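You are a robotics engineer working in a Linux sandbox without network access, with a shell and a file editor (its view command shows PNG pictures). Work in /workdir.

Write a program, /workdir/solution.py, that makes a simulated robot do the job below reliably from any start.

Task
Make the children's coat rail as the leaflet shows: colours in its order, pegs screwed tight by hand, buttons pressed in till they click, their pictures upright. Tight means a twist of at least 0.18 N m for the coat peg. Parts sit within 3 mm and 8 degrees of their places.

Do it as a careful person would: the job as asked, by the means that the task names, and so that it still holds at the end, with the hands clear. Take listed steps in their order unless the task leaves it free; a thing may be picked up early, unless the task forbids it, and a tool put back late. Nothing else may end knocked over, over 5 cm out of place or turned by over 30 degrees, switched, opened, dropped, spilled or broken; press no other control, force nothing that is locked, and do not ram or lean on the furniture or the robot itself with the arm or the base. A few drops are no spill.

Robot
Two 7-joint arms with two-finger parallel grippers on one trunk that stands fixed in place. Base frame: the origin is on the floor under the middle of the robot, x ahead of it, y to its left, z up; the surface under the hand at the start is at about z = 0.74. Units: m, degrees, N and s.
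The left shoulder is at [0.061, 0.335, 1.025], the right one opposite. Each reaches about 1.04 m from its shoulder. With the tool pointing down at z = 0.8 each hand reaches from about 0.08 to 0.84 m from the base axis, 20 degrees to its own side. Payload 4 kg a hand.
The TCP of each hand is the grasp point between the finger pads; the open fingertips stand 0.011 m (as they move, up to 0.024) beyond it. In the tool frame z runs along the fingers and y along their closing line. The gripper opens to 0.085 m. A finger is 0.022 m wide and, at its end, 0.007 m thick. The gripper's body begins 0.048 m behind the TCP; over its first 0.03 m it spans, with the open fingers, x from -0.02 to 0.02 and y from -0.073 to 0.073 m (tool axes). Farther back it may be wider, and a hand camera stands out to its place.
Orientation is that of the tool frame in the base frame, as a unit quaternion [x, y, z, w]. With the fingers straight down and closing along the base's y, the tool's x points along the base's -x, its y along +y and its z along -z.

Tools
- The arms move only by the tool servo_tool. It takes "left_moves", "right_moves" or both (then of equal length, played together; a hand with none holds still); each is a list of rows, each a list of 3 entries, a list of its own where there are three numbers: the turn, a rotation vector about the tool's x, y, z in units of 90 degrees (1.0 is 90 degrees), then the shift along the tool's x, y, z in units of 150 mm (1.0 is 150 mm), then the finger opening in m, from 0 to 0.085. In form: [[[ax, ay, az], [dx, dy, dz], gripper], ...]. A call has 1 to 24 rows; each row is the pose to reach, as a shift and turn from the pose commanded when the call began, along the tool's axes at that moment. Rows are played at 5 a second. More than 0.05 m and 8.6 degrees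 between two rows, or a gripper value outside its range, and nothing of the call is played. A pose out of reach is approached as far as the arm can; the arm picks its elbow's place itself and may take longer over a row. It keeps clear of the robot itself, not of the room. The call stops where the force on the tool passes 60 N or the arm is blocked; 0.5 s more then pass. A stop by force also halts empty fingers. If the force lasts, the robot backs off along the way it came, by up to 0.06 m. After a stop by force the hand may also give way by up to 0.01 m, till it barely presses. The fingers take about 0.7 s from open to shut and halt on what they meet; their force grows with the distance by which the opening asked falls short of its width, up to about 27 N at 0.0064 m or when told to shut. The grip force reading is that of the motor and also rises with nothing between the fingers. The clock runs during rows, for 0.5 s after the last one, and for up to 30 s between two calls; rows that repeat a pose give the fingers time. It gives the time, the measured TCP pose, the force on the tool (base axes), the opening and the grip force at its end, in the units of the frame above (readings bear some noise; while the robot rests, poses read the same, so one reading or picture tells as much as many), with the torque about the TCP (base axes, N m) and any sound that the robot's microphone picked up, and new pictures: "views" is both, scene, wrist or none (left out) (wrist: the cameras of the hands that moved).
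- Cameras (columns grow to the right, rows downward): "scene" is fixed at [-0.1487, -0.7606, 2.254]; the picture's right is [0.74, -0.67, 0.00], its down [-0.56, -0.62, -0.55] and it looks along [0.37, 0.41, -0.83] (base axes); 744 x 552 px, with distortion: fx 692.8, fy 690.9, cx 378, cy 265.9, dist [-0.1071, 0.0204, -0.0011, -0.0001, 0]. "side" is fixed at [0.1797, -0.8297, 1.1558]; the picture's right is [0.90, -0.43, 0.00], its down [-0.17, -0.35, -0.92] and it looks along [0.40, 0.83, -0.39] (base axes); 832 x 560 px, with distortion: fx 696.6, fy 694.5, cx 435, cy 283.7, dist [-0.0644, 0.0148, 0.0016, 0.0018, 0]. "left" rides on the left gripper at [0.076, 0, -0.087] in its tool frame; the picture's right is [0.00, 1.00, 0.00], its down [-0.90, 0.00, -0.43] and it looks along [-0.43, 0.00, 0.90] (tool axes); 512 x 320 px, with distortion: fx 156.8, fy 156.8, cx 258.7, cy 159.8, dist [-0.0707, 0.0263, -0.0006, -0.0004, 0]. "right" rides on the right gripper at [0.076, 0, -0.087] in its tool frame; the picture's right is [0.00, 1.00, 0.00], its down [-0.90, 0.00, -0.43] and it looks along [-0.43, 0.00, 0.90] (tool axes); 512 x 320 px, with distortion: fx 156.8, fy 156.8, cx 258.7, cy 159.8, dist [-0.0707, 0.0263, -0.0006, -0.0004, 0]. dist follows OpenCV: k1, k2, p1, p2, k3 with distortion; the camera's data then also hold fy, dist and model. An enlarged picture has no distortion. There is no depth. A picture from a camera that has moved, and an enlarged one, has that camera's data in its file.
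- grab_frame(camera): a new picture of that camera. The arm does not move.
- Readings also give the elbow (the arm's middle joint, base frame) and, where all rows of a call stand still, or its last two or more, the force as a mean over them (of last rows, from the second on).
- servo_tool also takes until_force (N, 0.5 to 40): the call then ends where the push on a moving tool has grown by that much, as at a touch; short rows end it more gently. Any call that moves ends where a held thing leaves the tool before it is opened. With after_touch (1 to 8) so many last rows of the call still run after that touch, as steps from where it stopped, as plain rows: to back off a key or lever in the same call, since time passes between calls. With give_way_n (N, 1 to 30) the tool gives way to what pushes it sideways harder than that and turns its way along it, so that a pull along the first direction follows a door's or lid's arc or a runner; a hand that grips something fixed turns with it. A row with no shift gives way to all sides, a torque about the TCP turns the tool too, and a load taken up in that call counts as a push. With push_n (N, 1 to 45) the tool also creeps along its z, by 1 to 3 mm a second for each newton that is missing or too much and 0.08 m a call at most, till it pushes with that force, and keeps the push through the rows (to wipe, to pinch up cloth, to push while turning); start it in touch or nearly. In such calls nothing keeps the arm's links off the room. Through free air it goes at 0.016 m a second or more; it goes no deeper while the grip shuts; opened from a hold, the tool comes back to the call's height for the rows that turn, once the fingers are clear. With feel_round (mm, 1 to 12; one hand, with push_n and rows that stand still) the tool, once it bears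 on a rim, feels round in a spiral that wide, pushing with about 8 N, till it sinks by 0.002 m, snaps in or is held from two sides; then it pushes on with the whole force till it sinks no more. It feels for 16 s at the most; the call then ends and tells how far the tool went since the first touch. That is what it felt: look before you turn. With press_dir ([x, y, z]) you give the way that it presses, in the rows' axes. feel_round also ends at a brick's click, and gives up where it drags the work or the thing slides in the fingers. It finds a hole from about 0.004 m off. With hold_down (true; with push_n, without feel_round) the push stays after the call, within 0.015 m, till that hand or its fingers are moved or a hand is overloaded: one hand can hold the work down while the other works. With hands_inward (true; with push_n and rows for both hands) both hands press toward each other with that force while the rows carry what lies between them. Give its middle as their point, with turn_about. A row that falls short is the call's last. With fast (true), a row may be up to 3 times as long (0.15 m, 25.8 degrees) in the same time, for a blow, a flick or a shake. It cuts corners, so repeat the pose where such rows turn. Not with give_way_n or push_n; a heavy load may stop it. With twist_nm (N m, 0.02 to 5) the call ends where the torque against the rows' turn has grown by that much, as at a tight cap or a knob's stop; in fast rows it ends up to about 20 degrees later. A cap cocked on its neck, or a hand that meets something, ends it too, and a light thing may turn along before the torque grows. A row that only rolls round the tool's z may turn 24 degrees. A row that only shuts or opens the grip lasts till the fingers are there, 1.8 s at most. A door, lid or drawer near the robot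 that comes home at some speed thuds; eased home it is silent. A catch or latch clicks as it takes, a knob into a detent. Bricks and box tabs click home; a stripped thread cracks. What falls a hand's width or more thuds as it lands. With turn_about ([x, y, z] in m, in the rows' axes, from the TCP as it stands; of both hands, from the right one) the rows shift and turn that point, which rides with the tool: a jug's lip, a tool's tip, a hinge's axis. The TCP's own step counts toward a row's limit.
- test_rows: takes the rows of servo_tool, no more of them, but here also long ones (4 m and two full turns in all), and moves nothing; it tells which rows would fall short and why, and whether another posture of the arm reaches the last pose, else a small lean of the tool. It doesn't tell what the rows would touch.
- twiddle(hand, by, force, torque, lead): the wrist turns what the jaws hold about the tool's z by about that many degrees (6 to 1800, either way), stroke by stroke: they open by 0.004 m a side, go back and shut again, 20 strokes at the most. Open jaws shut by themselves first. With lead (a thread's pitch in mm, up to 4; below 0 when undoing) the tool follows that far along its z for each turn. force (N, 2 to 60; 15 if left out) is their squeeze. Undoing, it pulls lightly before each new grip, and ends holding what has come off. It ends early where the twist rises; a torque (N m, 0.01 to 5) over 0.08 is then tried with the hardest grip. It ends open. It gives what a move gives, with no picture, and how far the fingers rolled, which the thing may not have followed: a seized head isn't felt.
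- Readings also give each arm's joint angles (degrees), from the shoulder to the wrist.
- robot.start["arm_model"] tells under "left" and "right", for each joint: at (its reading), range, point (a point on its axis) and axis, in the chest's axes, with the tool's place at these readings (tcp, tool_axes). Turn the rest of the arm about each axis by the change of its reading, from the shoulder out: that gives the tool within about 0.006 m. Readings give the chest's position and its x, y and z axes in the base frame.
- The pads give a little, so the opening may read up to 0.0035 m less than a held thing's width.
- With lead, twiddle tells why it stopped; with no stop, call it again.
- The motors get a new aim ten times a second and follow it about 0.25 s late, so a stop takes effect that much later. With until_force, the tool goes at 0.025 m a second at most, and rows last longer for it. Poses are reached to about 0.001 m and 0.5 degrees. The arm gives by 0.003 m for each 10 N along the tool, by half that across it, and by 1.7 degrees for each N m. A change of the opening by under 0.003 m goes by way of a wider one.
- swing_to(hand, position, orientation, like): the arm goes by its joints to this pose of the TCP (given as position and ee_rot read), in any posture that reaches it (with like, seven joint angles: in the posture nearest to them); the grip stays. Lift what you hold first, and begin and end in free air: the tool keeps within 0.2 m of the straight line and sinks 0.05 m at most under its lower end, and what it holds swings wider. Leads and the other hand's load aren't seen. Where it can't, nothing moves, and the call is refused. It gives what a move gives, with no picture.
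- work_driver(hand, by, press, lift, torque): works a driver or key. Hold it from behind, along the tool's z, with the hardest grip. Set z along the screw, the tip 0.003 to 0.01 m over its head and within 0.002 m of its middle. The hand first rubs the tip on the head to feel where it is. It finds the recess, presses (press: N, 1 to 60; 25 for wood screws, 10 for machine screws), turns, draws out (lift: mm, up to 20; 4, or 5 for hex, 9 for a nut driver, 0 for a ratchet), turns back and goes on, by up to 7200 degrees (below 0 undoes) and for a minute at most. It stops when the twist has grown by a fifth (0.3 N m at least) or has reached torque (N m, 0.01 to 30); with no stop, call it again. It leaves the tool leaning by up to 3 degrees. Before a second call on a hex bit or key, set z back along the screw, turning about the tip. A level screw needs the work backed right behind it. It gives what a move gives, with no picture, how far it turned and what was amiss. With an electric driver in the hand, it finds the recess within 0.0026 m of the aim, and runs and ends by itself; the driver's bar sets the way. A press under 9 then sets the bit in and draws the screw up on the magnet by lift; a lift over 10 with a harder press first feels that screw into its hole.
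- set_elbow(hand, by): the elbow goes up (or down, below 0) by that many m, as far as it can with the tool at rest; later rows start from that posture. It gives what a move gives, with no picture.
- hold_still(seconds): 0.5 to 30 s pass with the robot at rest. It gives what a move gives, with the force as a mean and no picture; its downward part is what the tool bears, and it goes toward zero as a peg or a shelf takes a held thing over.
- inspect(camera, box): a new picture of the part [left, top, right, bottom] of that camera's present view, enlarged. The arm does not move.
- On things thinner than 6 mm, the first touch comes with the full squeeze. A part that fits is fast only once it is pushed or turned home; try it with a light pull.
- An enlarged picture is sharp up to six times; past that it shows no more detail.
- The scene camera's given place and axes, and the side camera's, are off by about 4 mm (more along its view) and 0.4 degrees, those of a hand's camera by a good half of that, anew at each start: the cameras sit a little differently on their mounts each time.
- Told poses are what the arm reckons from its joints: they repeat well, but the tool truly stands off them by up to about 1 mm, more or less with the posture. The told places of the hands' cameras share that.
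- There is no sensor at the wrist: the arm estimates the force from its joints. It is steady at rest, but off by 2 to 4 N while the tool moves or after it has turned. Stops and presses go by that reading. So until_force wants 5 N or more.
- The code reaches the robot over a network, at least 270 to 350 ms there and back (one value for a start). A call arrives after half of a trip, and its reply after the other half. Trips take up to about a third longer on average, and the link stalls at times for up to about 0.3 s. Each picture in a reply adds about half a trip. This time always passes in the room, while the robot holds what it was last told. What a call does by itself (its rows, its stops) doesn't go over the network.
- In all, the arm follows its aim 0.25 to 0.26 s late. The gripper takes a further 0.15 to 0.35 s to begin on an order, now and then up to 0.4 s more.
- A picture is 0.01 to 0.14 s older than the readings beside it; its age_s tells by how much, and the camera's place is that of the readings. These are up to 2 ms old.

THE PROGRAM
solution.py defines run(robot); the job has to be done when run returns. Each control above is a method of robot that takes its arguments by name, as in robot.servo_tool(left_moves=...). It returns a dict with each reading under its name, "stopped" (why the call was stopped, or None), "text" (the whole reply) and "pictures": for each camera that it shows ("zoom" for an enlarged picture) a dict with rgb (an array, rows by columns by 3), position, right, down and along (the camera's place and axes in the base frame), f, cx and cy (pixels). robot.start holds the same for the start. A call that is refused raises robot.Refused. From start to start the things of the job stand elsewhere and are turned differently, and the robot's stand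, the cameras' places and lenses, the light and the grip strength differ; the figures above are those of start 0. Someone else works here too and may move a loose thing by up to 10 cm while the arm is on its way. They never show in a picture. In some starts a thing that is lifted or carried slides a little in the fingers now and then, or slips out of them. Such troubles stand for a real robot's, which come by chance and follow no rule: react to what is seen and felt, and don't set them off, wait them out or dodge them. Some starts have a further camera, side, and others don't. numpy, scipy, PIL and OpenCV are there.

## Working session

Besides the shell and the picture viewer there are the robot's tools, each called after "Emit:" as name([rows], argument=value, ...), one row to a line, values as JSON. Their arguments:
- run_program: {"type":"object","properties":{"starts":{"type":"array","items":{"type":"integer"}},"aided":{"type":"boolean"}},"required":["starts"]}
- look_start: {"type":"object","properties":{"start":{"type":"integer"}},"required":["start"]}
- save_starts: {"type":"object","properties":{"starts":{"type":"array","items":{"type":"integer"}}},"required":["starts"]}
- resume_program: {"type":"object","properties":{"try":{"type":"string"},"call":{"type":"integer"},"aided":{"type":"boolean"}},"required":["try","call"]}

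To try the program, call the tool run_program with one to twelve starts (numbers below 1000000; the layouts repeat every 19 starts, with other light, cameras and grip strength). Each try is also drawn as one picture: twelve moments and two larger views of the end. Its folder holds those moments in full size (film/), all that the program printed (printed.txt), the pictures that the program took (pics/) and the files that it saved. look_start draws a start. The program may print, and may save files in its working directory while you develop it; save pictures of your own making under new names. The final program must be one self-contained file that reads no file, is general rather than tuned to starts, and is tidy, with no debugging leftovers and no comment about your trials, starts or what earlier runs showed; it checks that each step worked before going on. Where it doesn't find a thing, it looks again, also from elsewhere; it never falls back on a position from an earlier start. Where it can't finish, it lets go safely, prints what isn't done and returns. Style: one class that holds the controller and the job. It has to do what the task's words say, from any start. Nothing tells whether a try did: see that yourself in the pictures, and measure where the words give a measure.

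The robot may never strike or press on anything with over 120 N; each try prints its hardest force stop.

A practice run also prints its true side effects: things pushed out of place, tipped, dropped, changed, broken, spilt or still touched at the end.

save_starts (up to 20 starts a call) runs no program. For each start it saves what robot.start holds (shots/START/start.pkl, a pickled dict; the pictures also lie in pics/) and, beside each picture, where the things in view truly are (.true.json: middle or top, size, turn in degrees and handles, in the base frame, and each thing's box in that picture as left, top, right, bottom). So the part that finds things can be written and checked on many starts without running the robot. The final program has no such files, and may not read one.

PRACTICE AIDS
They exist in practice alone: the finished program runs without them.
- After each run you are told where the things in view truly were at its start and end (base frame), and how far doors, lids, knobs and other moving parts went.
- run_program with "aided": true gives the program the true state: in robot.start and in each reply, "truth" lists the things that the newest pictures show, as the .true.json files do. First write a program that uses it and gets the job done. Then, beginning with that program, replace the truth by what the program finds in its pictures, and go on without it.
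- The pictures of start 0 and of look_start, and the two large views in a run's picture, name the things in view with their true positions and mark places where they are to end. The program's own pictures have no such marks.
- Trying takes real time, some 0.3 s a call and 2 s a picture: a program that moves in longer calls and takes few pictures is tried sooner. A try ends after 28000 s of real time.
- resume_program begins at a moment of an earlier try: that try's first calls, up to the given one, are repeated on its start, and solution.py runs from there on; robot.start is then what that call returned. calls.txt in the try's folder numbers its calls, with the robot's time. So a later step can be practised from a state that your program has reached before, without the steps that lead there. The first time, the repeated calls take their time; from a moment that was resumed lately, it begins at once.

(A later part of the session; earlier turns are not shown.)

```bash
cd /workdir; cat dev/flipcheck.py; sed -n 1,420p job.py
```

```text
"""For every close-up of a collar on its stud: how well the upright and the upside-down model fit."""
import sys, json, glob, os, numpy as np, cv2
sys.path.insert(0,'/workdir')
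from job import *
from PIL import Image
def load(f):
    j=json.load(open(f[:-4]+'.json')); j['rgb']=np.array(Image.open(f).convert('RGB')); return j
def gains_of(run):
    fs=sorted(glob.glob(run+'/pics/*_zoom.png'))[2:16]
    return WOOD/np.median([np.median(np.array(Image.open(f).convert('RGB'))[::4,::4],axis=(0,1)) for f in fs],axis=0)
def collars(run):
    """(file, view, colour, point) for close-ups centred on a collar-sized coloured patch with a hole"""
    g=gains_of(run)
    for f in sorted(glob.glob(run+'/pics/*_zoom.png')):
        j=load(f)
        if j['f']<380: continue
        v=make_view(j,g)
        for colour,mask in v.colours.items():
            for p in patches(v,mask,MAT+0.012,1150,2600):
                if norm(project(v,p)-v.size/2)<40: yield f,v,colour,p
if __name__=='__main__':
    for run in sys.argv[1:]:
        tiles=[]
        for f,v,colour,p in collars(run):
            im=cv2.resize(cv2.imread(f),(320,200)); cv2.putText(im,os.path.basename(f)[:3],(4,18),0,0.6,(255,255,0),2); tiles.append(im)
        print(run,len(tiles))
        while len(tiles)%6: tiles.append(np.zeros_like(tiles[0]))
        cv2.imwrite('dev/collars.png',np.vstack([np.hstack(tiles[i:i+6]) for i in range(0,len(tiles),6)]))
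"""Builds the children's coat rail: the buttons, then the collars, then the pegs.

Everything is found with the hands' cameras, by fitting the parts' known shapes to the edges in
enlarged pictures. A part that lies tilted, or out of reach of the hand that can fit it, is first
set down on a free spot and taken anew; a collar that lies upside down is turned over from hand to
hand. Poses are 4 x 4 matrices in the base frame; a part's z is its axis, and a button's x points
to the top of its picture.
"""
from itertools import product
from types import SimpleNamespace as Record

import cv2
import numpy as np
from numpy.linalg import inv, norm
from scipy.optimize import least_squares
from scipy.spatial.transform import Rotation

MM = 0.001
AHEAD, LEFT, UP = np.eye(3)
LEVEL = np.array([1.0, 1.0, 0.0])
DOWN = np.diag([-1.0, 1.0, -1.0])
SIDES = {'right': -1, 'left': 1}

# Heights of the surfaces; each arm is zeroed to them by a touch on the board.
TABLE = 0.74
MAT = TABLE + 0.010
BOARD = MAT + 0.016
CRUISE = MAT + 0.070            # what travels stays above a standing peg
HEADROOM = TABLE + 0.57         # the shelf overhangs the space behind the board
BOARD_HALF = (0.056, 0.225)
SLOTS = 0.088 * np.arange(2, -3, -1)        # along the board, from left to right
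SOCKET_ROW, STUD_ROW = 0.0285, -0.024       # across the board
LEAFLET_LEAN = 33

# The arm
WRIST, REACH = 0.31, 0.712      # from the TCP to the wrist; from the shoulder to the wrist at most
JOINT_LIMITS = np.radians([[-170, -120, -170, 22, -170, 10, -168], [170, 120, 170, 141, 170, 113, 168]])
REST, REST_JOINTS = np.array([0.32, 0.39, TABLE + 0.24]), [0, 20, 0, 115, 0, 45, 135]
CAMERA = np.array([[0, -0.9027, -0.4303, 0.0757],       # a hand's camera in the tool frame
                   [1, 0, 0, 0], [0, -0.4303, 0.9027, -0.0874], [0, 0, 0, 1]])
# How much wider than the part the fingers open, and how far they may reach into the margins round other things
ROOMY, SNUG = Record(gap=0.014, leeway=0), Record(gap=0.006, leeway=0.002)
LOOK, POISE = 0.11, 0.03        # distances from a grasp at which the part is looked at
STEEPEST = 70                   # the greatest lean of the tool
TIGHT, STILL_TIGHT, THREAD = 0.25, 0.2, 1.25

# Boxes of the hand camera's picture that the fingers leave free
HALVES = ([0, 20, 272, 190], [240, 20, 512, 190])
MIDDLE = [122, 20, 394, 190]
# With the cameras balanced so that the board looks like WOOD: each paint's range of hues and least saturation
WOOD = np.array([156, 120, 81])
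PAINTS = {'red': (345, 372, 0.33), 'yellow': (39, 62, 0.45), 'green': (85, 165, 0.16),
          'blue': (195, 242, 0.27), 'purple': (250, 305, 0.19)}
# The buttons' pictures, upright, as polygons in mm; all but the boat as their right half
HALF_PICTURES = [
    [(0, -10.3), (8.7, 0), (9.7, 2.5), (9.2, 5.6), (7, 7.9), (4.3, 8.5), (1.8, 7.7), (0, 6)],
    [(0, 9.4), (4, 8.6), (7.2, 6.3), (9.3, 3), (10, -0.5), (2.5, -0.5), (2.5, -10), (0, -10)],
    [(0, 11.9), (6.6, 1.8), (3, 1.8), (9, -6.6), (1.9, -6.6), (1.9, -11.3), (0, -11.3)],
    [(0, 11.3), (10.8, 0.6), (7.2, 0.6), (7.2, -9.6), (2, -9.6), (2, -2.4), (0, -2.4)]]
BOAT = [[(-10, -4), (10, -4), (6, -9.6), (-6, -9.6)], [(0.6, -2.5), (8.4, -2.5), (0.6, 11.4)],
        [(-0.6, -2.5), (-7.2, -2.5), (-0.6, 7.2)]]
PICTURES = [[half, [(-x, y) for x, y in half]] for half in HALF_PICTURES] + [BOAT]


def turned_shape(profile, rings, hole=0, **more):
    """A solid of revolution from (radius, height) pairs in mm; `rings` are its sharp rims."""
    profile = np.array(profile, float) * MM
    half = profile[-1, 1] / 2
    return Record(profile=profile - [0, half], rings=rings, hole=hole * MM, half=half,
                  radius=profile[:, 0].max(), **more)


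# hold: the height of the grasp above the part's middle; depth: how far the fingertips pass it;
# base: the height of the fitted part's foot; entry: the way from its first touch to there;
# proud: how much of that way may be left before it is pressed or screwed home.
SHAPES = {
    'button': turned_shape([(15, 0), (16, 1), (16, 17), (15, 18)], [0, 1, 2, 3], hold=0.005, depth=0.004,
                           row=SOCKET_ROW, base=BOARD - 0.006, entry=0.006, proud=0.0035),
    'collar': turned_shape([(22, 0), (22, 6), (20.6, 8.4)], [0, 2], 4.2, hold=0.0003, depth=0.003,
                           row=STUD_ROW, base=BOARD, entry=0.015, proud=0.002),
    'peg': turned_shape([(12, 0), (12, 1.5), (9.7, 13.7), (9.5, 34.2), (15, 42.2), (15, 53.1), (13.6, 56.7), (8.6, 59)],
                        [0, 6], hold=0.018, depth=0.006,
                        row=STUD_ROW, base=BOARD + 0.008, entry=0.007, proud=0.0062),
    'dowel': turned_shape([(3.2, 0), (3.2, 10)], [1]),
    'stud': turned_shape([(3.9, 0), (3.9, 6), (3.1, 7)], [2]),
    'socket': turned_shape([(16.8, 0), (16.8, 0.01)], [1])}
UPTURNED = turned_shape([(20.6, 0), (22, 2.4), (22, 8.4)], [0, 2], 4.2)        # a collar, its underside up
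STEPS = ('button', 'collar', 'peg')


# ---------------------------------------------------------------- geometry

def unit(vector):
    return vector / np.maximum(norm(vector, axis=-1, keepdims=True), 1e-12)


def angle(a, b):
    return np.degrees(np.arccos(np.clip(a @ b, -1, 1)))


def wrap(degrees):
    return (degrees + 180) % 360 - 180


def bearing(vector):
    return np.degrees(np.arctan2(vector[1], vector[0]))


def turn(axis, degrees):
    return cv2.Rodrigues(np.radians(degrees) * np.asarray(axis, float))[0]


def rotvec(rotation):
    return Rotation.from_matrix(rotation).as_rotvec()


def swing(a, b):
    """The least rotation that takes the direction a to b."""
    return turn(unit(np.cross(a, b)), angle(a, b))


def pose_of(position, rotation=np.eye(3)):
    pose = np.eye(4)
    pose[:3, :3], pose[:3, 3] = rotation, position
    return pose


def stood(centre, axis, toward=AHEAD):
    """The pose with its z along `axis` and its x as near to `toward` as may be."""
    y = unit(np.cross(axis, toward if abs(axis @ toward) < 0.9 else UP if abs(axis[2]) < 0.9 else LEFT))
    return pose_of(centre, np.column_stack([np.cross(y, axis), y, axis]))


def pointing_down(position, yaw, lean=0):
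    """A tool pose; at yaw 0 its camera is on the robot's side, and `lean` points the fingers ahead."""
    return pose_of(position, turn(LEFT, -lean) @ turn(UP, yaw) @ DOWN)


def pointing_across(position, side, yaw):
    """A pose in which the hand of this side faces the other one, its fingertips at `position`."""
    return pose_of(position + 0.02 * side * LEFT, turn(AHEAD, -90 * side) @ turn(UP, yaw * side) @ DOWN)


def yaw_of(tool):
    return bearing(swing(tool[:3, 2], -UP) @ -tool[:3, 0])


def shifted(pose, by):
    return pose_of(pose[:3, 3] + by, pose[:3, :3])


def backed(tool, by):
    return shifted(tool, -by * tool[:3, 2])


def apply(pose, points):
    return np.asarray(points) @ pose[:3, :3].T + pose[:3, 3]


def apart(a, b):
    """The distance and the angle between two poses."""
    return norm(a[:3, 3] - b[:3, 3]), np.degrees(norm(rotvec(a[:3, :3].T @ b[:3, :3])))


def tilted_axes(tilts, count):
    return [turn(UP, 360 * i / count) @ turn(LEFT, tilt) @ UP for tilt in tilts for i in range(count)]


def path(start, goal, step=0.035, long_way=False):
    """Poses a row apart on the straight way; the roll may go the long way round."""
    yaw = yaw_of(start)
    roll = wrap(yaw_of(goal) - yaw)
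    roll -= 360 * np.sign(roll) * long_way
    count = max(norm(goal[:3, 3] - start[:3, 3]) / step, abs(roll) / 7.3 + angle(start[:3, 2], goal[:3, 2]) / 5.2)
    poses = []
    for t in np.linspace(0, 1, int(count) + 2)[1:]:
        blend = (1 - t) * start + t * goal
        poses.append(pose_of(blend[:3, 3], swing(-UP, unit(blend[:3, 2])) @ turn(UP, yaw + t * roll) @ DOWN))
    return poses


def circle(radius, height, step):
    """Points and tangents of a circle about z."""
    phi = np.linspace(0, 2 * np.pi, max(16, int(2 * np.pi * radius / step)), endpoint=False)
    cos, sin = np.cos(phi), np.sin(phi)
    return np.c_[radius * cos, radius * sin, height + 0 * phi], np.c_[-sin, cos, 0 * phi]


def skin(shape):
    return np.vstack([circle(radius, height, 0.008)[0] for radius, height in shape.profile])


def rest_height(shape, axis):
    """How high the middle of a shape with this axis stands over its lowest point."""
    return (shape.profile @ [np.hypot(*axis[:2]), -axis[2]]).max()


# ---------------------------------------------------------------- the room that things take

def fingertip(width):
    """How far the fingertips stand beyond the TCP at this opening."""
    return np.sqrt(0.0571 ** 2 - (width / 2 - 0.0049) ** 2) - 0.0325


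def hull(width):
    """Points that fill the fingers, the gripper's body and its camera, in the tool frame."""
    tip, y = fingertip(width), width / 2
    boxes = [(0.008, (-0.011, 0.011), (y, y + 0.007), (tip, tip)),
             (0.009, (-0.012, 0.012), (y, y + 0.013), (tip - 0.033, tip - 0.007)),
             (0.012, (-0.018, 0.018), (y, y + 0.033), (tip - 0.052, tip - 0.042)),
             (0.024, (-0.02, 0.02), (0.01, 0.07), (-0.09, -0.05)),
             (0.024, (-0.053, 0.04), (0.012, 0.036), (-0.13, -0.085)),
             (0.024, (0.063, 0.098), (0.008, 0.024), (-0.125, -0.084)),
             (0.04, (-0.038, 0.078), (0.015, 0.046), (-0.18, -0.14))]
    half = np.array([point for step, *spans in boxes for point in product(
        *(np.linspace(low, high, int(np.ceil((high - low) / step)) + 1) for low, high in spans))])
    return np.vstack([half, half * [1, -1, 1]])


def block(frame, xs, ys, zs):
    """An obstacle: the box between these bounds in `frame`."""
    low, high = np.transpose([xs, ys, zs])
    return Record(pose=frame @ pose_of((low + high) / 2), half=(high - low) / 2, round=False)


def drum(pose, shape, margin=0.003):
    """An obstacle: the cylinder round a shape."""
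    return Record(pose=pose, half=np.array([shape.radius, shape.radius, shape.half]) + margin, round=True)


def clearance(points, obstacles):
    """The least distance from the points to the obstacles, up to 0.1 m; below zero inside one."""
    least, middle = 0.1, points.mean(0)
    spread = norm(points - middle, axis=1).max()
    for thing in obstacles:
        if norm(thing.pose[:3, 3] - middle) - norm(thing.half) - spread < least:
            local = (points - thing.pose[:3, 3]) @ thing.pose[:3, :3]
            if thing.round:
                local[:, :2] = np.hypot(local[:, :1], local[:, 1:2]) * [1, 0]
            over = np.abs(local) - thing.half
            least = min(least, (norm(np.maximum(over, 0), axis=1) + np.minimum(over.max(1), 0)).min())
    return least


def crowding(points, things):
    """A cost for coming near to things."""
    return 150 * max(0, 0.015 - clearance(points, things))


def arm_state(arm, joints):
    """The tool's pose, the Jacobian and the joints' places at these joint angles."""
    moved, points, axes = np.eye(4), [], []
    for point, axis, change in zip(arm.points, arm.axes, np.degrees(joints) - arm.at):
        points.append(apply(moved, point))
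        axes.append(moved[:3, :3] @ axis)
        rotation = turn(axis, change)
        moved = moved @ pose_of(point - rotation @ point, rotation)
    tool, points, axes = moved @ arm.tool, np.array(points), np.array(axes)
    return tool, np.vstack([np.cross(axes, tool[:3, 3] - points).T, axes.T]), points


def rehearse(arm, joints, poses, room):
    """The joint angles after these poses; None if a joint nears its stop or a link the room."""
    low, high = np.minimum(JOINT_LIMITS[0], joints - 0.05), np.maximum(JOINT_LIMITS[1], joints + 0.05)
    links = []
    for goal in poses:
        for _ in range(2):
            tool, jacobian, points = arm_state(arm, joints)
            error = np.r_[goal[:3, 3] - tool[:3, 3], cv2.Rodrigues(goal[:3, :3] @ tool[:3, :3].T)[0].ravel()]
            joints = joints + jacobian.T @ np.linalg.solve(jacobian @ jacobian.T + 1e-6 * np.eye(6), error)
        if (joints < low).any() or (joints > high).any() or norm(error) > 0.03:
            return None
        links += [np.linspace(points[3], points[5], 5), np.linspace(points[5], apply(tool, -0.12 * UP), 3)]
    return joints if clearance(np.vstack(links), room) > 0.06 else None


# ---------------------------------------------------------------- pictures

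def make_view(picture, gains):
    """An enlarged picture with its camera and the maps that the searches work on."""
    rgb = picture['rgb']
    view = Record(eye=np.array(picture['position'], float), f=picture['f'],
                  axes=np.array([picture['right'], picture['down'], picture['along']], float),
                  centre=np.array([picture['cx'], picture['cy']]), size=np.array(rgb.shape[1::-1]),
                  tint=np.median(rgb[::4, ::4], axis=(0, 1)))
    smooth = cv2.GaussianBlur(np.float32(rgb * gains), (0, 0), 0.7)
    view.tone = np.log(smooth + 14) @ np.float32([[0.25, 1, 0.45], [0.35, -1, 0.45], [0.1, 0, -0.9]])
    hue, saturation, value = cv2.split(cv2.cvtColor((smooth + 0.1) / 255, cv2.COLOR_RGB2HSV))
    view.wood = np.uint8((hue > 12) & (hue < 45) & (saturation > 0.28))
    view.bare = np.uint8(saturation < 0.28)
    view.colours = {colour: np.uint8(((hue - low) % 360 < high - low) & (saturation > np.maximum(least, 0.05 / value)))
                    for colour, (low, high, least) in PAINTS.items()}
    # Edge directions, as doubled angles, at about a millimetre a pixel
    view.coarse = min(1.0, norm(cast(view, view.size / 2, MAT) - view.eye) / (view.f * MM))
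    small = cv2.resize(view.tone, None, fx=view.coarse, fy=view.coarse, interpolation=cv2.INTER_AREA)
    dx, dy = cv2.Sobel(small, cv2.CV_32F, 1, 0) / 4, cv2.Sobel(small, cv2.CV_32F, 0, 1) / 4
    xx, yy, xy = (dx * dx).sum(2), (dy * dy).sum(2), (dx * dy).sum(2)
    view.grain = cv2.GaussianBlur(np.dstack([xx - yy, 2 * xy]) / (xx + yy + 0.06 ** 2)[..., None], (0, 0), 0.8)
    return view


def corrected(view, fix):
    """The view with its camera shifted by fix[:3] and turned by fix[3:], in the camera's axes."""
    return Record(**{**vars(view), 'eye': view.eye + fix[:3] @ view.axes,
                     'axes': cv2.Rodrigues(fix[3:])[0] @ view.axes})


def project(view, points):
    local = (points - view.eye) @ view.axes.T
    return local[..., :2] / np.maximum(local[..., 2:], MM) * view.f + view.centre


def cast(view, pixel, height):
    """The point at this height that a pixel shows."""
    ray = np.r_[(pixel - view.centre) / view.f, 1] @ view.axes
    return view.eye + ray * (height - view.eye[2]) / min(ray[2], -0.1)


def inside(view, pixels, margin=2):
    return ((pixels > margin) & (pixels < view.size - 1 - margin)).all(-1)


def sample(image, pixels, border=cv2.BORDER_REPLICATE):
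    return cv2.remap(image, pixels.astype(np.float32), None, cv2.INTER_LINEAR, borderMode=border)


def across(view, points, tangents):
    """The picture's directions across a curve."""
    along = unit(project(view, points + 1e-4 * tangents) - project(view, points))
    return along[:, ::-1] * [-1, 1]


def outline(shape, pose, eye, step=0.0015):
    """Points and tangents of the edges of a shape that are seen from `eye`."""
    eye, profile = apply(inv(pose), eye), shape.profile
    out, phi = np.hypot(*eye[:2]), np.arctan2(eye[1], eye[0])
    # The radius that each band of the profile has when it is drawn out to the height of the eye
    flare = profile[:-1, 0] + np.diff(profile[:, 0]) * (eye[2] - profile[:-1, 1]) / np.diff(profile[:, 1])
    curves = [circle(shape.hole, np.sign(eye[2]) * shape.half, step)] if shape.hole else []
    for i, (radius, height) in enumerate(profile):
        points, tangents = circle(radius, height, step)
        if i in shape.rings:
            curves.append((points, tangents))
        elif 0 < i < len(flare):
            facing = points[:, :2] @ eye[:2] / radius
            rim = (facing > flare[i - 1]) != (facing > flare[i])
            curves.append((points[rim], tangents[rim]))
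        if i < len(flare) and abs(flare[i]) < out and profile[i + 1, 1] - height > 0.002:
            for side in phi + np.arccos(flare[i] / out) * np.array([1, -1]):
                low, high = profile[i:i + 2] @ [[np.cos(side), np.sin(side), 0], [0, 0, 1]]
                points = np.linspace(low, high, int(norm(high - low) / step) + 3)[1:-1]
                curves.append((points, 0 * points + unit(high - low)))
    points, tangents = map(np.vstack, zip(*curves))
    sight = points[:, None] + unit(eye - points)[:, None] * np.geomspace(0.0004, 0.07, 22)[:, None]
    wall = np.interp(sight[..., 2], profile[:, 1], profile[:, 0], left=0, right=0)
    seen = (np.hypot(sight[..., 0], sight[..., 1]) > wall - 0.00005).all(1)
    return apply(pose, points[seen]), tangents[seen] @ pose[:3, :3].T


def sweep(view, points, tangents, reach, step):
    """The best score, with its level shift, of laying a curve along the picture's edges."""
    steps = np.arange(-reach, reach + step / 2, step)
    shifts = np.dstack([*np.meshgrid(steps, steps), np.zeros((len(steps),) * 2)]).reshape(-1, 3)
    local = np.float32((points - view.eye) @ view.axes.T) + np.float32(shifts @ view.axes.T)[:, None]
    pixels = local[..., :2] / local[..., 2:] * np.float32(view.f * view.coarse)
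    grain = sample(view.grain, pixels + np.float32((view.centre + 0.5) * view.coarse - 0.5), cv2.BORDER_CONSTANT)
    x, y = across(view, points, tangents).T
    scores = grain.reshape(len(shifts), -1) @ np.float32(np.c_[x * x - y * y, 2 * x * y]).ravel()
    return scores.max() / len(points), shifts[scores.argmax()]


def slide(view, shape, pose, reach, step=0.0012):
    score, shift = sweep(view, *outline(shape, pose, view.eye, 0.003), reach, step)
    return score, shifted(pose, shift)


def nearest_edges(view, pixels, normals, reach):
    """The offset of the nearest edge along each normal, in pixels, and how clear it is (0 to 1)."""
    steps = np.arange(-np.ceil(reach) - 2, np.ceil(reach) + 2.5)
    lines = pixels[:, None] + steps[:, None] * normals[:, None]
    sideways = normals[:, None, ::-1] * [1, -1]
    tone = sum(sample(view.tone, lines + k * sideways) for k in range(-2, 3)) / 5
    slope, steps = norm(tone[:, 2:] - tone[:, :-2], axis=2), steps[2:-2]
    before, here, after = slope[:, :-2], slope[:, 1:-1], slope[:, 2:]
    merit = ((here >= before) & (here > after)) * np.minimum(here, 0.25 + 0.1 * here) * np.exp(-(steps / reach) ** 2)
    best = np.arange(len(pixels)), merit.argmax(1)
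    a, b, c = before[best], here[best], after[best]
    offsets = steps[best[1]] + np.clip(0.5 * (a - c) / np.minimum(a - 2 * b + c, -1e-6), -0.5, 0.5)
    return offsets, np.clip((b - 0.015) / 0.06, 0, 1) * (merit[best] > 0) * inside(view, pixels)


def fit(view, shape, pose, rise=0.005, tilt=(0.4, 0.4), reaches=(3, 2, 1.3, 0.8, 0.6, 0.5)):
    """Draws a shape's outline onto the picture's edges; `rise` and `tilt` say how far its height
    and its tilts about x and y are in doubt. Gives the share of the outline that lies on an edge, and the pose."""
    first, prior = pose, 1 / np.array([0.01, 0.01, rise, *tilt]) ** 2
    for reach in MM * np.array(reaches):
        points, tangents = outline(shape, pose, view.eye)
        pixels, normals = project(view, points), across(view, points, tangents)
        scale = view.f / ((pose[:3, 3] - view.eye) @ view.axes[2])
        offsets, clear = nearest_edges(view, pixels, normals, max(reach * scale, 1.5))
        motions = [*np.eye(3), *(np.cross(pose[:3, k], points - pose[:3, 3]) for k in (0, 1))]
        jacobian = np.array([((project(view, points + 1e-5 * motion) - pixels) * normals).sum(1)
                             for motion in motions]) / 1e-5 / scale
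        pull = np.r_[first[:3, 3] - pose[:3, 3], np.cross(pose[:3, 2], first[:3, 2]) @ pose[:3, :2]]
        change = np.zeros(5)
        for _ in range(4):
            weights = clear / (1 + ((offsets / scale - change @ jacobian) / (0.35 * reach)) ** 2) / (0.4 * MM) ** 2
            change = np.linalg.solve((jacobian * weights) @ jacobian.T + np.diag(prior),
                                     (jacobian * weights) @ offsets / scale + prior * pull)
        pose = pose_of(pose[:3, 3] + change[:3], pose[:3, :3] @ cv2.Rodrigues(np.r_[change[3:], 0])[0])
    return (clear * np.exp(-(offsets / max(0.4 * MM * scale, 1)) ** 2)).mean(), pose


def fit_level(view, shape, pose, rise=1e-6):
    """A fit that keeps the axis, and unless told otherwise the height."""
    return fit(view, shape, pose, rise, (1e-6, 1e-6), (1.5, 1, 0.7, 0.5, 0.5))


def best_fits(view, guesses, reach, handicap=0.1, **doubts):
    """The fits that come of the likeliest of some (kind, pose) guesses, and of the first just as it
```

```bash
cd /workdir; sed -n 420,900p job.py
```

```text
    """The fits that come of the likeliest of some (kind, pose) guesses, and of the first just as it
    stands; the best first. A collar is also tried upturned, with a handicap on its score."""
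    fits = []
    for shapes, penalty in ((SHAPES, 0), ({'collar': UPTURNED}, handicap)):
        own = [(kind, pose) for kind, pose in guesses if kind in shapes]
        slid = sorted(((*slide(view, shapes[kind], pose, reach), kind) for kind, pose in own), key=lambda s: -s[0])
        found = [(*fit(view, shapes[kind], pose, **doubts), kind) for _, pose, kind in slid[:10]]
        found += [(*fit(view, shapes[kind], pose, reaches=(1, 0.7, 0.5, 0.5), **doubts), kind)
                  for kind, pose in own[:1]]
        fits += [Record(score=score - penalty, pose=pose, kind=kind, shape=shapes[kind]) for score, pose, kind in found]
    return sorted(fits, key=lambda one: -one.score)


def lies_flat(pose):
    return abs(pose[2, 2]) > np.cos(np.radians(7))


def read_face(view, pose):
    """A button's pose, set right by the face that the camera sees: its picture, or its blank back."""
    facing = np.sign((view.eye - pose[:3, 3]) @ pose[:3, 2])
    face = stood(pose[:3, 3], facing * pose[:3, 2], pose[:3, 0])
    radii, phi = np.arange(1, 14.1, 0.5)[:, None], np.radians(np.arange(360))
    top, left = radii * np.cos(phi), radii * np.sin(phi)
    disc = np.dstack([top * MM, left * MM, 0 * top + SHAPES['button'].half])
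    tone = sample(view.tone, project(view, apply(face, disc)))

    def spectrum(rings):
        rings = (rings - rings.mean(1, keepdims=True)) * np.sqrt(radii)
        return np.fft.rfft(rings / (norm(rings) + 1e-9))

    ink = norm(tone - np.median(tone[-3:], axis=(0, 1)), axis=2)
    matches = []
    for polygons in PICTURES:
        drawing = np.zeros((300, 300), np.float32)
        for polygon in polygons:
            cv2.fillPoly(drawing, [np.int32(np.round(np.array(polygon) * 10 + 150))], 1)
        drawn = sample(cv2.GaussianBlur(drawing, (0, 0), 3), np.dstack([-left, top]) * 10 + 150)
        matches.append(np.fft.irfft((spectrum(ink) * spectrum(drawn).conj()).sum(0)))
    match = np.max(matches, axis=0)
    if match.max() > 0.5:
        return face @ pose_of(0, turn(UP, match.argmax()))
    return face @ pose_of(0, turn(AHEAD, 180))


def patches(view, mask, height, least, most):
    """The middles, at this height, of the mask's patches with an area in a range (mm²)."""
    mask = cv2.morphologyEx(mask, cv2.MORPH_OPEN, np.ones((3, 3), np.uint8))
    for contour in cv2.findContours(mask, cv2.RETR_LIST, cv2.CHAIN_APPROX_SIMPLE)[0]:
        moments = cv2.moments(cv2.convexHull(contour))
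        if moments['m00'] > 8 and cv2.contourArea(contour, True) < 0:
            point = cast(view, np.array([moments['m10'], moments['m01']]) / moments['m00'], height)
            if least < moments['m00'] * ((point - view.eye) @ view.axes[2] / view.f / MM) ** 2 < most:
                yield point


class CoatRail:
    """Drives the two arms and builds the rail. A step that goes wrong raises RuntimeError."""

    def __init__(self, robot):
        self.robot = robot
        self.state = dict(robot.start)
        self.arms = {hand: self.make_arm(hand) for hand in SIDES}
        self.hand = 'right'         # the one at work; the other rests
        self.held = None            # the part in it
        self.heard = ''
        self.board = pose_of([0.55, 0, 0])      # the board's middle, on the floor; a guess until it is seen
        self.layout = None          # mat, table and leaflet, measured in the board's frame
        self.order = None           # the colours from left to right
        self.parts = []
        self.fitted = set()         # (kind, slot)
        self.flaws = []             # what is amiss with parts that cannot be taken out again
        self.failed_grasps = []

    # ------------------------------------------------------------ the job

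    def build(self):
        try:
            self.get_ready()
            for kind in STEPS:
                for slot in [*range(len(SLOTS))] * 2:
                    self.persist(kind, slot)
                if any((kind, slot) not in self.fitted for slot in range(len(SLOTS))):
                    break
        except RuntimeError as trouble:
            print('Stopped:', trouble)
        self.finish()

    def get_ready(self):
        self.straighten()
        self.find_board()
        for hand in SIDES:
            self.calibrate(hand)
        self.measure_layout()
        self.read_leaflet()
        self.search(self.all_found)

    def persist(self, kind, slot):
        for _ in range(6):
            if (kind, slot) in self.fitted:
                return
            try:
                self.mount(kind, slot)
            except RuntimeError as trouble:
                print(f'{self.order[slot]} place, {kind}: {trouble}')
                self.recover()

    def mount(self, kind, slot):
        """Brings a part to its seat, by way of a free spot as often as it takes, and fits it."""
        seat = self.seat(kind, slot)
        part = self.choose(kind, slot)
        for other in self.loose_near(seat, 0.05, part):
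            self.clear_away(other)
        for _ in range(5):
            self.take(part, seat)
            if part.upturned and self.lies_straight(part, part.grip):
                self.turn_over()
            plan = self.plan_put(self.hand, part, part.grip, seat)
            if plan and plan.final and not part.upturned:
                flaw = self.insert(seat, plan.tool)
                self.flaws += [f'{kind} {slot + 1} ({flaw})'] if flaw else []
                self.fitted.add((kind, slot))
                part.loose = False
                return
            self.set_down()
        raise RuntimeError('found no hold from which it can be fitted')

    def clear_away(self, part):
        self.take(part, None)
        self.set_down()

    def recover(self):
        """Frees the hand after a failed step, and looks for whatever it has lost."""
        lost = None if self.gripping() else self.held
        try:
            if self.held and not lost:
                self.set_down()
            else:
                self.let_go()
            if lost:
                above = self.tool()[:3, 3] * LEVEL + (TABLE + 0.21) * UP
                self.travel(pointing_down(above, 30 * SIDES[self.hand], 15), 0.085)
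                for box in HALVES:
                    self.scan(self.picture(box), thorough=lost.kind == 'peg')
        except RuntimeError as trouble:
            print('While recovering:', trouble)
            if self.held:
                self.lower(0.2)
                self.let_go()

    def finish(self):
        try:
            self.recover()
            self.rest()
        except RuntimeError as trouble:
            print('The hand could not withdraw:', trouble)
        undone = [f'{kind} {slot + 1}' for kind in STEPS for slot in range(len(SLOTS))
                  if (kind, slot) not in self.fitted] + self.flaws
        print('Not done (counted from the left): ' + ', '.join(undone) if undone else 'The rail is finished.')

    def seat(self, kind, slot):
        shape = SHAPES[kind]
        return self.board @ pose_of([shape.row, SLOTS[slot], shape.base + shape.half])

    # ------------------------------------------------------------ taking, fitting and setting down

    def take(self, part, seat):
        """Goes to a part, measures it twice on the way in, grasps it and lifts it."""
        for attempt in range(6):
            self.study(part)
            self.raise_elbow()
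            plan = self.plan_pick(part, seat, ROOMY) or (attempt > 1 and self.plan_pick(part, seat, SNUG))
            if not plan:
                part.sure = False
                if attempt % 2:
                    self.make_way(part, seat)
                continue
            self.failed_grasps.append(plan)
            if self.close_in(part, plan):
                break
            self.failed_grasps.pop()
        else:
            raise RuntimeError('found no way to grasp it')
        self.close_on(part, part.pose, part.pose @ inv(plan.grip))
        self.failed_grasps.pop()
        self.move(shifted(self.tool(), 0.025 * UP), 0.008)
        self.measure_grip()

    def close_on(self, part, pose, tool):
        """Goes the last stretch to this tool pose, and shuts the fingers on the part at `pose`."""
        self.approach(backed(tool, POISE - 0.004), tool, step=0.004)
        if apart(self.tool(), tool)[0] > 0.003:
            raise RuntimeError('the fingers met something')
        self.set_fingers(0)
        part.grip = inv(self.tool()) @ pose
        part.grip[1, 3] = 0
        self.held = part
        self.forget(part)
        if not self.gripping():
            raise RuntimeError('the fingers did not close on it')

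    def close_in(self, part, plan):
        """Brings the open fingers over the part; False if it doesn't lie as the plan took it to."""
        def as_planned():
            self.measure(part)
            tool = part.pose @ inv(plan.grip)
            distance, degrees = apart(tool, plan.tool)
            room = self.room_to_grasp(part, tool, plan.manner, self.obstacles(part))
            return distance < 0.01 and degrees < 8 and room > -0.0005

        self.use(plan.hand)
        self.travel(backed(plan.tool, LOOK), 2 * SHAPES[part.kind].radius + plan.manner.gap)
        self.scan(self.picture(MIDDLE), near=part.pose[:3, 3])
        if not as_planned():
            return False
        self.move(backed(part.pose @ inv(plan.grip), POISE))
        return as_planned()

    def make_way(self, part, seat):
        """With no grasp to be had, moves a neighbour aside, or else starts from fresh postures."""
        for other in self.loose_near(part.pose, 0.11, part) if seat is not None else []:
            if self.plan_pick(other, None, ROOMY):
                return self.clear_away(other)
        self.rest()
        self.straighten()

    def turn_over(self):
        """Passes the held collar to the other hand, which takes it from its other side."""
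        part, giver = self.held, self.hand
        taker, = set(SIDES) - {giver}
        shape = SHAPES[part.kind]
        meeting = apply(self.board, [-0.1, 0, TABLE + 0.18])
        self.rest()
        self.swing_to_rest()
        self.travel(pointing_across(meeting, SIDES[giver], 125))
        self.measure_grip()
        if not self.lies_straight(part, part.grip):
            raise RuntimeError('it does not lie right in the fingers')
        pose = self.tool() @ part.grip @ pose_of(0, turn(AHEAD, 180))
        facing = pointing_across(meeting, SIDES[taker], 215)
        tool = pose_of(pose[:3, 3], swing(facing[:3, 2], -pose[:3, 2]) @ facing[:3, :3])
        tool = backed(tool, fingertip(2 * shape.radius) - shape.half - 0.0005)      # the pads span the whole rim
        keeper, leaver, grip = giver, taker, part.grip
        self.hand, self.held = taker, None
        try:
            self.swing_to_rest()
            self.travel(backed(tool, 1.5 * POISE), 2 * shape.radius + ROOMY.gap)
            self.close_on(part, pose, tool)
            keeper, leaver, grip = taker, giver, part.grip
        finally:
            self.hand, self.held = leaver, None
            self.set_fingers(2 * shape.radius + ROOMY.gap)
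            self.move(backed(self.tool(), 1.5 * POISE))
            self.rest()
            self.hand, self.held, part.grip = keeper, part, grip
        self.raise_elbow()
        self.travel(pointing_down(meeting, 45 * SIDES[taker]))
        self.measure_grip()

    def insert(self, seat, tool):
        """Puts the held part into its seat, makes it fast and checks it; gives any flaw that has to stay."""
        part = self.held
        for attempt in range(3):
            self.travel(self.viewpoint(part, tool))
            seat = self.measure_seat(part.kind, seat)
            tool = self.line_up(part, seat, tool)
            if self.enter(part, tool, feel=attempt > 0):
                break
        else:
            raise RuntimeError('it does not go in')
        tight = part.kind != 'peg' or self.screw()
        around = self.tool()
        self.let_go()
        flaw = self.check_seated(part, seat) if tight else 'it does not come tight'
        if flaw and 'snap' not in self.heard and (part.kind != 'peg' or self.unscrew(part, around)):
            raise RuntimeError(flaw)
        if part.kind == 'button' and 'snap' not in self.heard:
            self.press(seat)
            return self.check_seated(part, seat) if 'snap' in self.heard else 'it does not click'
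        return flaw

    def line_up(self, part, seat, tool):
        """Brings the part down to just over its seat, and gives the tool pose that puts it in."""
        entry = SHAPES[part.kind].entry
        for attempt in range(4):
            self.measure_grip()
            if part.upturned or not self.lies_straight(part, part.grip):
                raise RuntimeError('it does not lie right in the fingers')
            if part.kind != 'button':
                seat = stood(seat[:3, 3], UP, (tool @ part.grip)[:3, 0])
            tool = seat @ inv(part.grip)
            high, low = (shifted(tool, (entry + gap) * UP) for gap in (0.014, 0.004))
            distance, degrees = apart(self.tool(), low)
            if attempt == 3 or (distance < 0.0015 and degrees < 1):
                break
            # The last stretch is straight down, so that the joints' friction acts as it will in the seat.
            self.traverse(path(self.tool(), high, 0.015) + path(high, low, 0.004))
        return tool

    def enter(self, part, tool, feel):
        """Lowers the part into its seat; True if it went in. A peg stops at the thread's start,
        and a part that has slid up between the fingers stops where their tips meet the board."""
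        shape = SHAPES[part.kind]
        overhang = BOARD - apply(tool, hull(2 * shape.radius))[:, 2].min()
        proud = max(shape.proud, min(overhang + 0.002, shape.entry / 2))
        self.heard = ''

        def entered(slack=0):
            return 'snap' in self.heard or self.tool()[2, 3] - tool[2, 3] < proud + slack

        self.approach(shifted(tool, (shape.entry + 0.003) * UP), shifted(tool, -0.003 * UP))
        if feel and not entered():
            self.push(10, feel_round=3)
        return entered(0.002 if feel and part.kind == 'peg' else 0)

    def press(self, seat):
        """Presses on a button with the shut fingertips, harder each time, until it clicks."""
        over = pose_of(apply(seat, (SHAPES['button'].half + fingertip(0) + 0.012) * UP), self.tool()[:3, :3])
        self.set_fingers(0)
        self.move(over)
        self.lower(0.018)
        for newtons in (15, 25, 40):
            if 'snap' not in self.heard:
                self.push(newtons)
        self.let_go()
        self.set_fingers(0.05)

    def screw(self):
        """Turns the peg down its stud; True once the twist has risen to tight."""
        rolled = 0
        for _ in range(6):
            torque = TIGHT if rolled < 2200 else STILL_TIGHT
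            reply = self.call('twiddle', hand=self.hand, by=900, force=15, torque=torque, lead=THREAD)
            rolled += reply.get('fingers rolled', 0)
            if 'hold nothing' in (reply['stopped'] or ''):
                raise RuntimeError('the peg has left the fingers')
            if 'rose to the torque' in (reply['stopped'] or ''):
                return True
        return False

    def unscrew(self, part, around):
        """Goes back round a peg that does not sit right and undoes it; True once it is in the hand."""
        self.approach(around, step=0.004)
        self.held = part
        for _ in range(3):
            self.call('twiddle', hand=self.hand, by=-900, force=60, torque=1, lead=-THREAD)
            if self.gripping():
                self.arms[self.hand].opening = 0
                self.forget(part)
                return True
        self.held = None
        self.let_go()
        return False

    def set_down(self):
        """Stands or lays the held part on a free spot that both hands reach."""
        part = self.held
        plan = self.plan_put(self.hand, part, part.grip, None)
        if not plan:
            raise RuntimeError('found no spot to set it down')
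        self.travel(shifted(plan.tool, 0.025 * UP))
        self.measure_grip()
        now = self.tool() @ part.grip
        self.lower(now[2, 3] - rest_height(SHAPES[part.kind], now[:3, 2]) - self.ground(now[:3, 3]) + 0.002)
        self.let_go()

    def let_go(self):
        """Opens the fingers and draws the hand up; a part that was in them is noted where it stays."""
        part, still_held = self.held, self.gripping()
        if part:
            self.held = None
            if still_held or self.state[self.hand + '_gripper_width'] > 2 * SHAPES[part.kind].radius:
                part.pose = self.tool() @ part.grip
                part.sightings, part.sure = [Record(way=-UP, score=1, pose=part.pose)], True
                self.parts.append(part)
        arm = self.arms[self.hand]
        width = self.state[self.hand + '_gripper_width']
        if arm.opening == 0 and width > 0.01:
            self.set_fingers(min(0.085, width + 0.010))
        rise = CRUISE + 0.01 - apply(self.tool(), hull(arm.opening))[:, 2].min()
        if rise > 0:
            self.move(shifted(self.tool(), max(rise, 0.06) * UP), 0.015)

    # ------------------------------------------------------------ planning

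    def plan_pick(self, part, seat, manner):
        """The best hand and grasp that are clear of everything and leave a way on."""
        obstacles, things = self.obstacles(part), self.things(part) + self.margins()
        cloud = hull(2 * SHAPES[part.kind].radius + manner.gap)
        options = sorted(self.grasps(part, seat), key=lambda option: option.cost)
        for first in range(0, len(options), 40):
            batch = [option for option in options[first:first + 40]
                     if self.room_to_grasp(part, option.tool, manner, obstacles) > 0]
            for option in batch:
                option.cost += crowding(apply(option.tool, cloud), things)
            for option in sorted(batch, key=lambda option: option.cost):
                hand, look = option.hand, backed(option.tool, LOOK)
                way = self.route(hand, self.tool(hand), self.joints(hand), look, cloud, self.obstacles())
                joints = way and self.rehearsed(hand, way.joints, path(look, option.tool))
                if joints is not None and self.plan_put(hand, part, option.grip, seat if option.direct else None,
                                                        (option.tool, joints), only_final=option.direct):
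                    return Record(**vars(option), manner=manner)
        return None

    def grasps(self, part, seat):
        """Grasps across a part's axis within reach, costed by the handling that they leave to do."""
        shape, axis = SHAPES[part.kind], part.pose[:3, 2]
        held_at = apply(part.pose, shape.hold * (-UP if axis[2] < -0.5 else UP))
        level = unit(np.cross(UP, axis)) if abs(axis[2]) < 0.999 else LEFT
        tip = fingertip(2 * shape.radius)
        for spin, pitch in product(range(0, 360, 15), (0, 12, 18, 24, 30, 37, 45, 55, 68, 90, 112, 135)):
            for sign, at_corner in product((1, -1) if pitch else (1,), (False, True)):
                y = turn(axis, spin) @ level
                z = turn(y, sign * pitch) @ -axis
                lean = angle(z, -UP)
                if lean > 50 or (at_corner and (part.kind != 'collar' or not 0 < pitch < 35)):
                    continue
                rotation = np.column_stack([np.cross(y, z), y, z])
                # A leaning hand takes a thin collar with the lower corners of its pads.
                depth = (shape.depth - 0.004 * np.sin(np.radians(pitch))) / np.cos(np.radians(pitch))
                spot = [-sign * 0.007, 0, tip - depth] if at_corner else [0, 0, tip - shape.depth]
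                tool = pose_of(held_at - rotation @ spot, rotation)
                grip = inv(tool) @ part.pose
                failed = [old.hand for old in self.failed_grasps if norm(old.tool[:3, 3] - tool[:3, 3]) < 0.02
                          for _ in range(1 + 2 * (abs(old.tool[:3, 1] @ y) > 0.9))]
                cost = (lean + pitch) / 30 + 10 * (pitch > STEEPEST) + at_corner
                for hand in SIDES:
                    if self.stretch(hand, tool) < REACH:
                        effort = cost + self.strain(hand, tool) + 2 * failed.count(hand)
                        yield Record(hand=hand, tool=tool, grip=grip, direct=False, cost=effort + 10)
                        if seat is not None and not pitch and self.stretch(hand, seat @ inv(grip)) < REACH:
                            effort += self.strain(hand, seat @ inv(grip)) if part.kind == 'button' else 0
                            yield Record(hand=hand, tool=tool, grip=grip, direct=True, cost=effort)

    def plan_put(self, hand, part, grip, seat, start=None, only_final=False):
        """The tool pose that puts a part, held so, into its seat, or failing that on a free spot."""
        shape = SHAPES[part.kind]
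        tool, joints = start or (self.tool(hand), self.joints(hand))
        axis = DOWN @ grip[:3, 2]
        lying = angle(axis, UP) > STEEPEST
        rest_axis = unit(axis * LEVEL) if lying else UP
        level = swing(axis, rest_axis) @ DOWN
        rotations = [turn(UP, yaw) @ level for yaw in range(0, 360, 15)]
        groups = []
        if seat is not None and self.lies_straight(part, grip):
            upright = [(seat @ inv(grip))[:3, :3]] if part.kind == 'button' else rotations
            groups.append((True, seat[:3, 3], upright))
        if not only_final:
            groups += [(False, spot + rest_height(shape, rest_axis) * UP, rotations) for spot in self.free_spots(part)]
        obstacles, things = self.obstacles(part), self.things(part)
        fingers = np.vstack([hull(2 * shape.radius), hull(2 * shape.radius + 0.010)])
        cloud = np.vstack([hull(2 * shape.radius), apply(grip, skin(shape))])
        for final, centre, choices in groups:
            options = []
            for rotation in choices:
                goal = pose_of(centre - rotation @ grip[:3, 3], rotation)
                if part is self.held and not final:
                    # It may have slid up between the fingers, so that their tips reach the table first.
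                    goal = shifted(goal, np.clip(TABLE - apply(goal, fingers)[:, 2].min(), 0, 0.01) * UP)
                points = apply(goal, fingers)
                if self.stretch(hand, goal) < REACH and clearance(points, obstacles) > -0.001:
                    # A part laid down points sideways, where a leaning hand gets at it best.
                    cost = self.strain(hand, goal) + crowding(points, things) + 3 * abs(rotation[0] @ grip[:3, 2])
                    options.append((cost + abs(wrap(yaw_of(goal) - yaw_of(tool))) / 200, goal))
            for _, goal in sorted(options, key=lambda option: option[0])[:8]:
                hover = self.viewpoint(part, goal, cloud) if final else shifted(goal, 0.025 * UP)
                way = self.route(hand, tool, joints, hover, cloud, obstacles)
                if way and self.rehearsed(hand, way.joints, path(hover, goal)) is not None:
                    return Record(tool=goal, final=final)
        return None

    @staticmethod
    def lies_straight(part, grip):
        """Whether the part lies straight enough in the fingers; a peg must also be on the wrist's axis."""
        pitch = angle(grip[:3, 2], -UP)
        return pitch < 3 and abs(grip[0, 3]) < 0.0015 if part.kind == 'peg' else pitch < 7

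    def viewpoint(self, part, tool, cloud=None):
        """A clear pose over the seat from which the camera sees it past the held part."""
        cloud = self.cloud() if cloud is None else cloud
        for height in np.arange(0.02, 0.09, 0.01):
            pose = shifted(tool, (SHAPES[part.kind].entry + height) * UP - 0.028 * tool[:3, 0])
```

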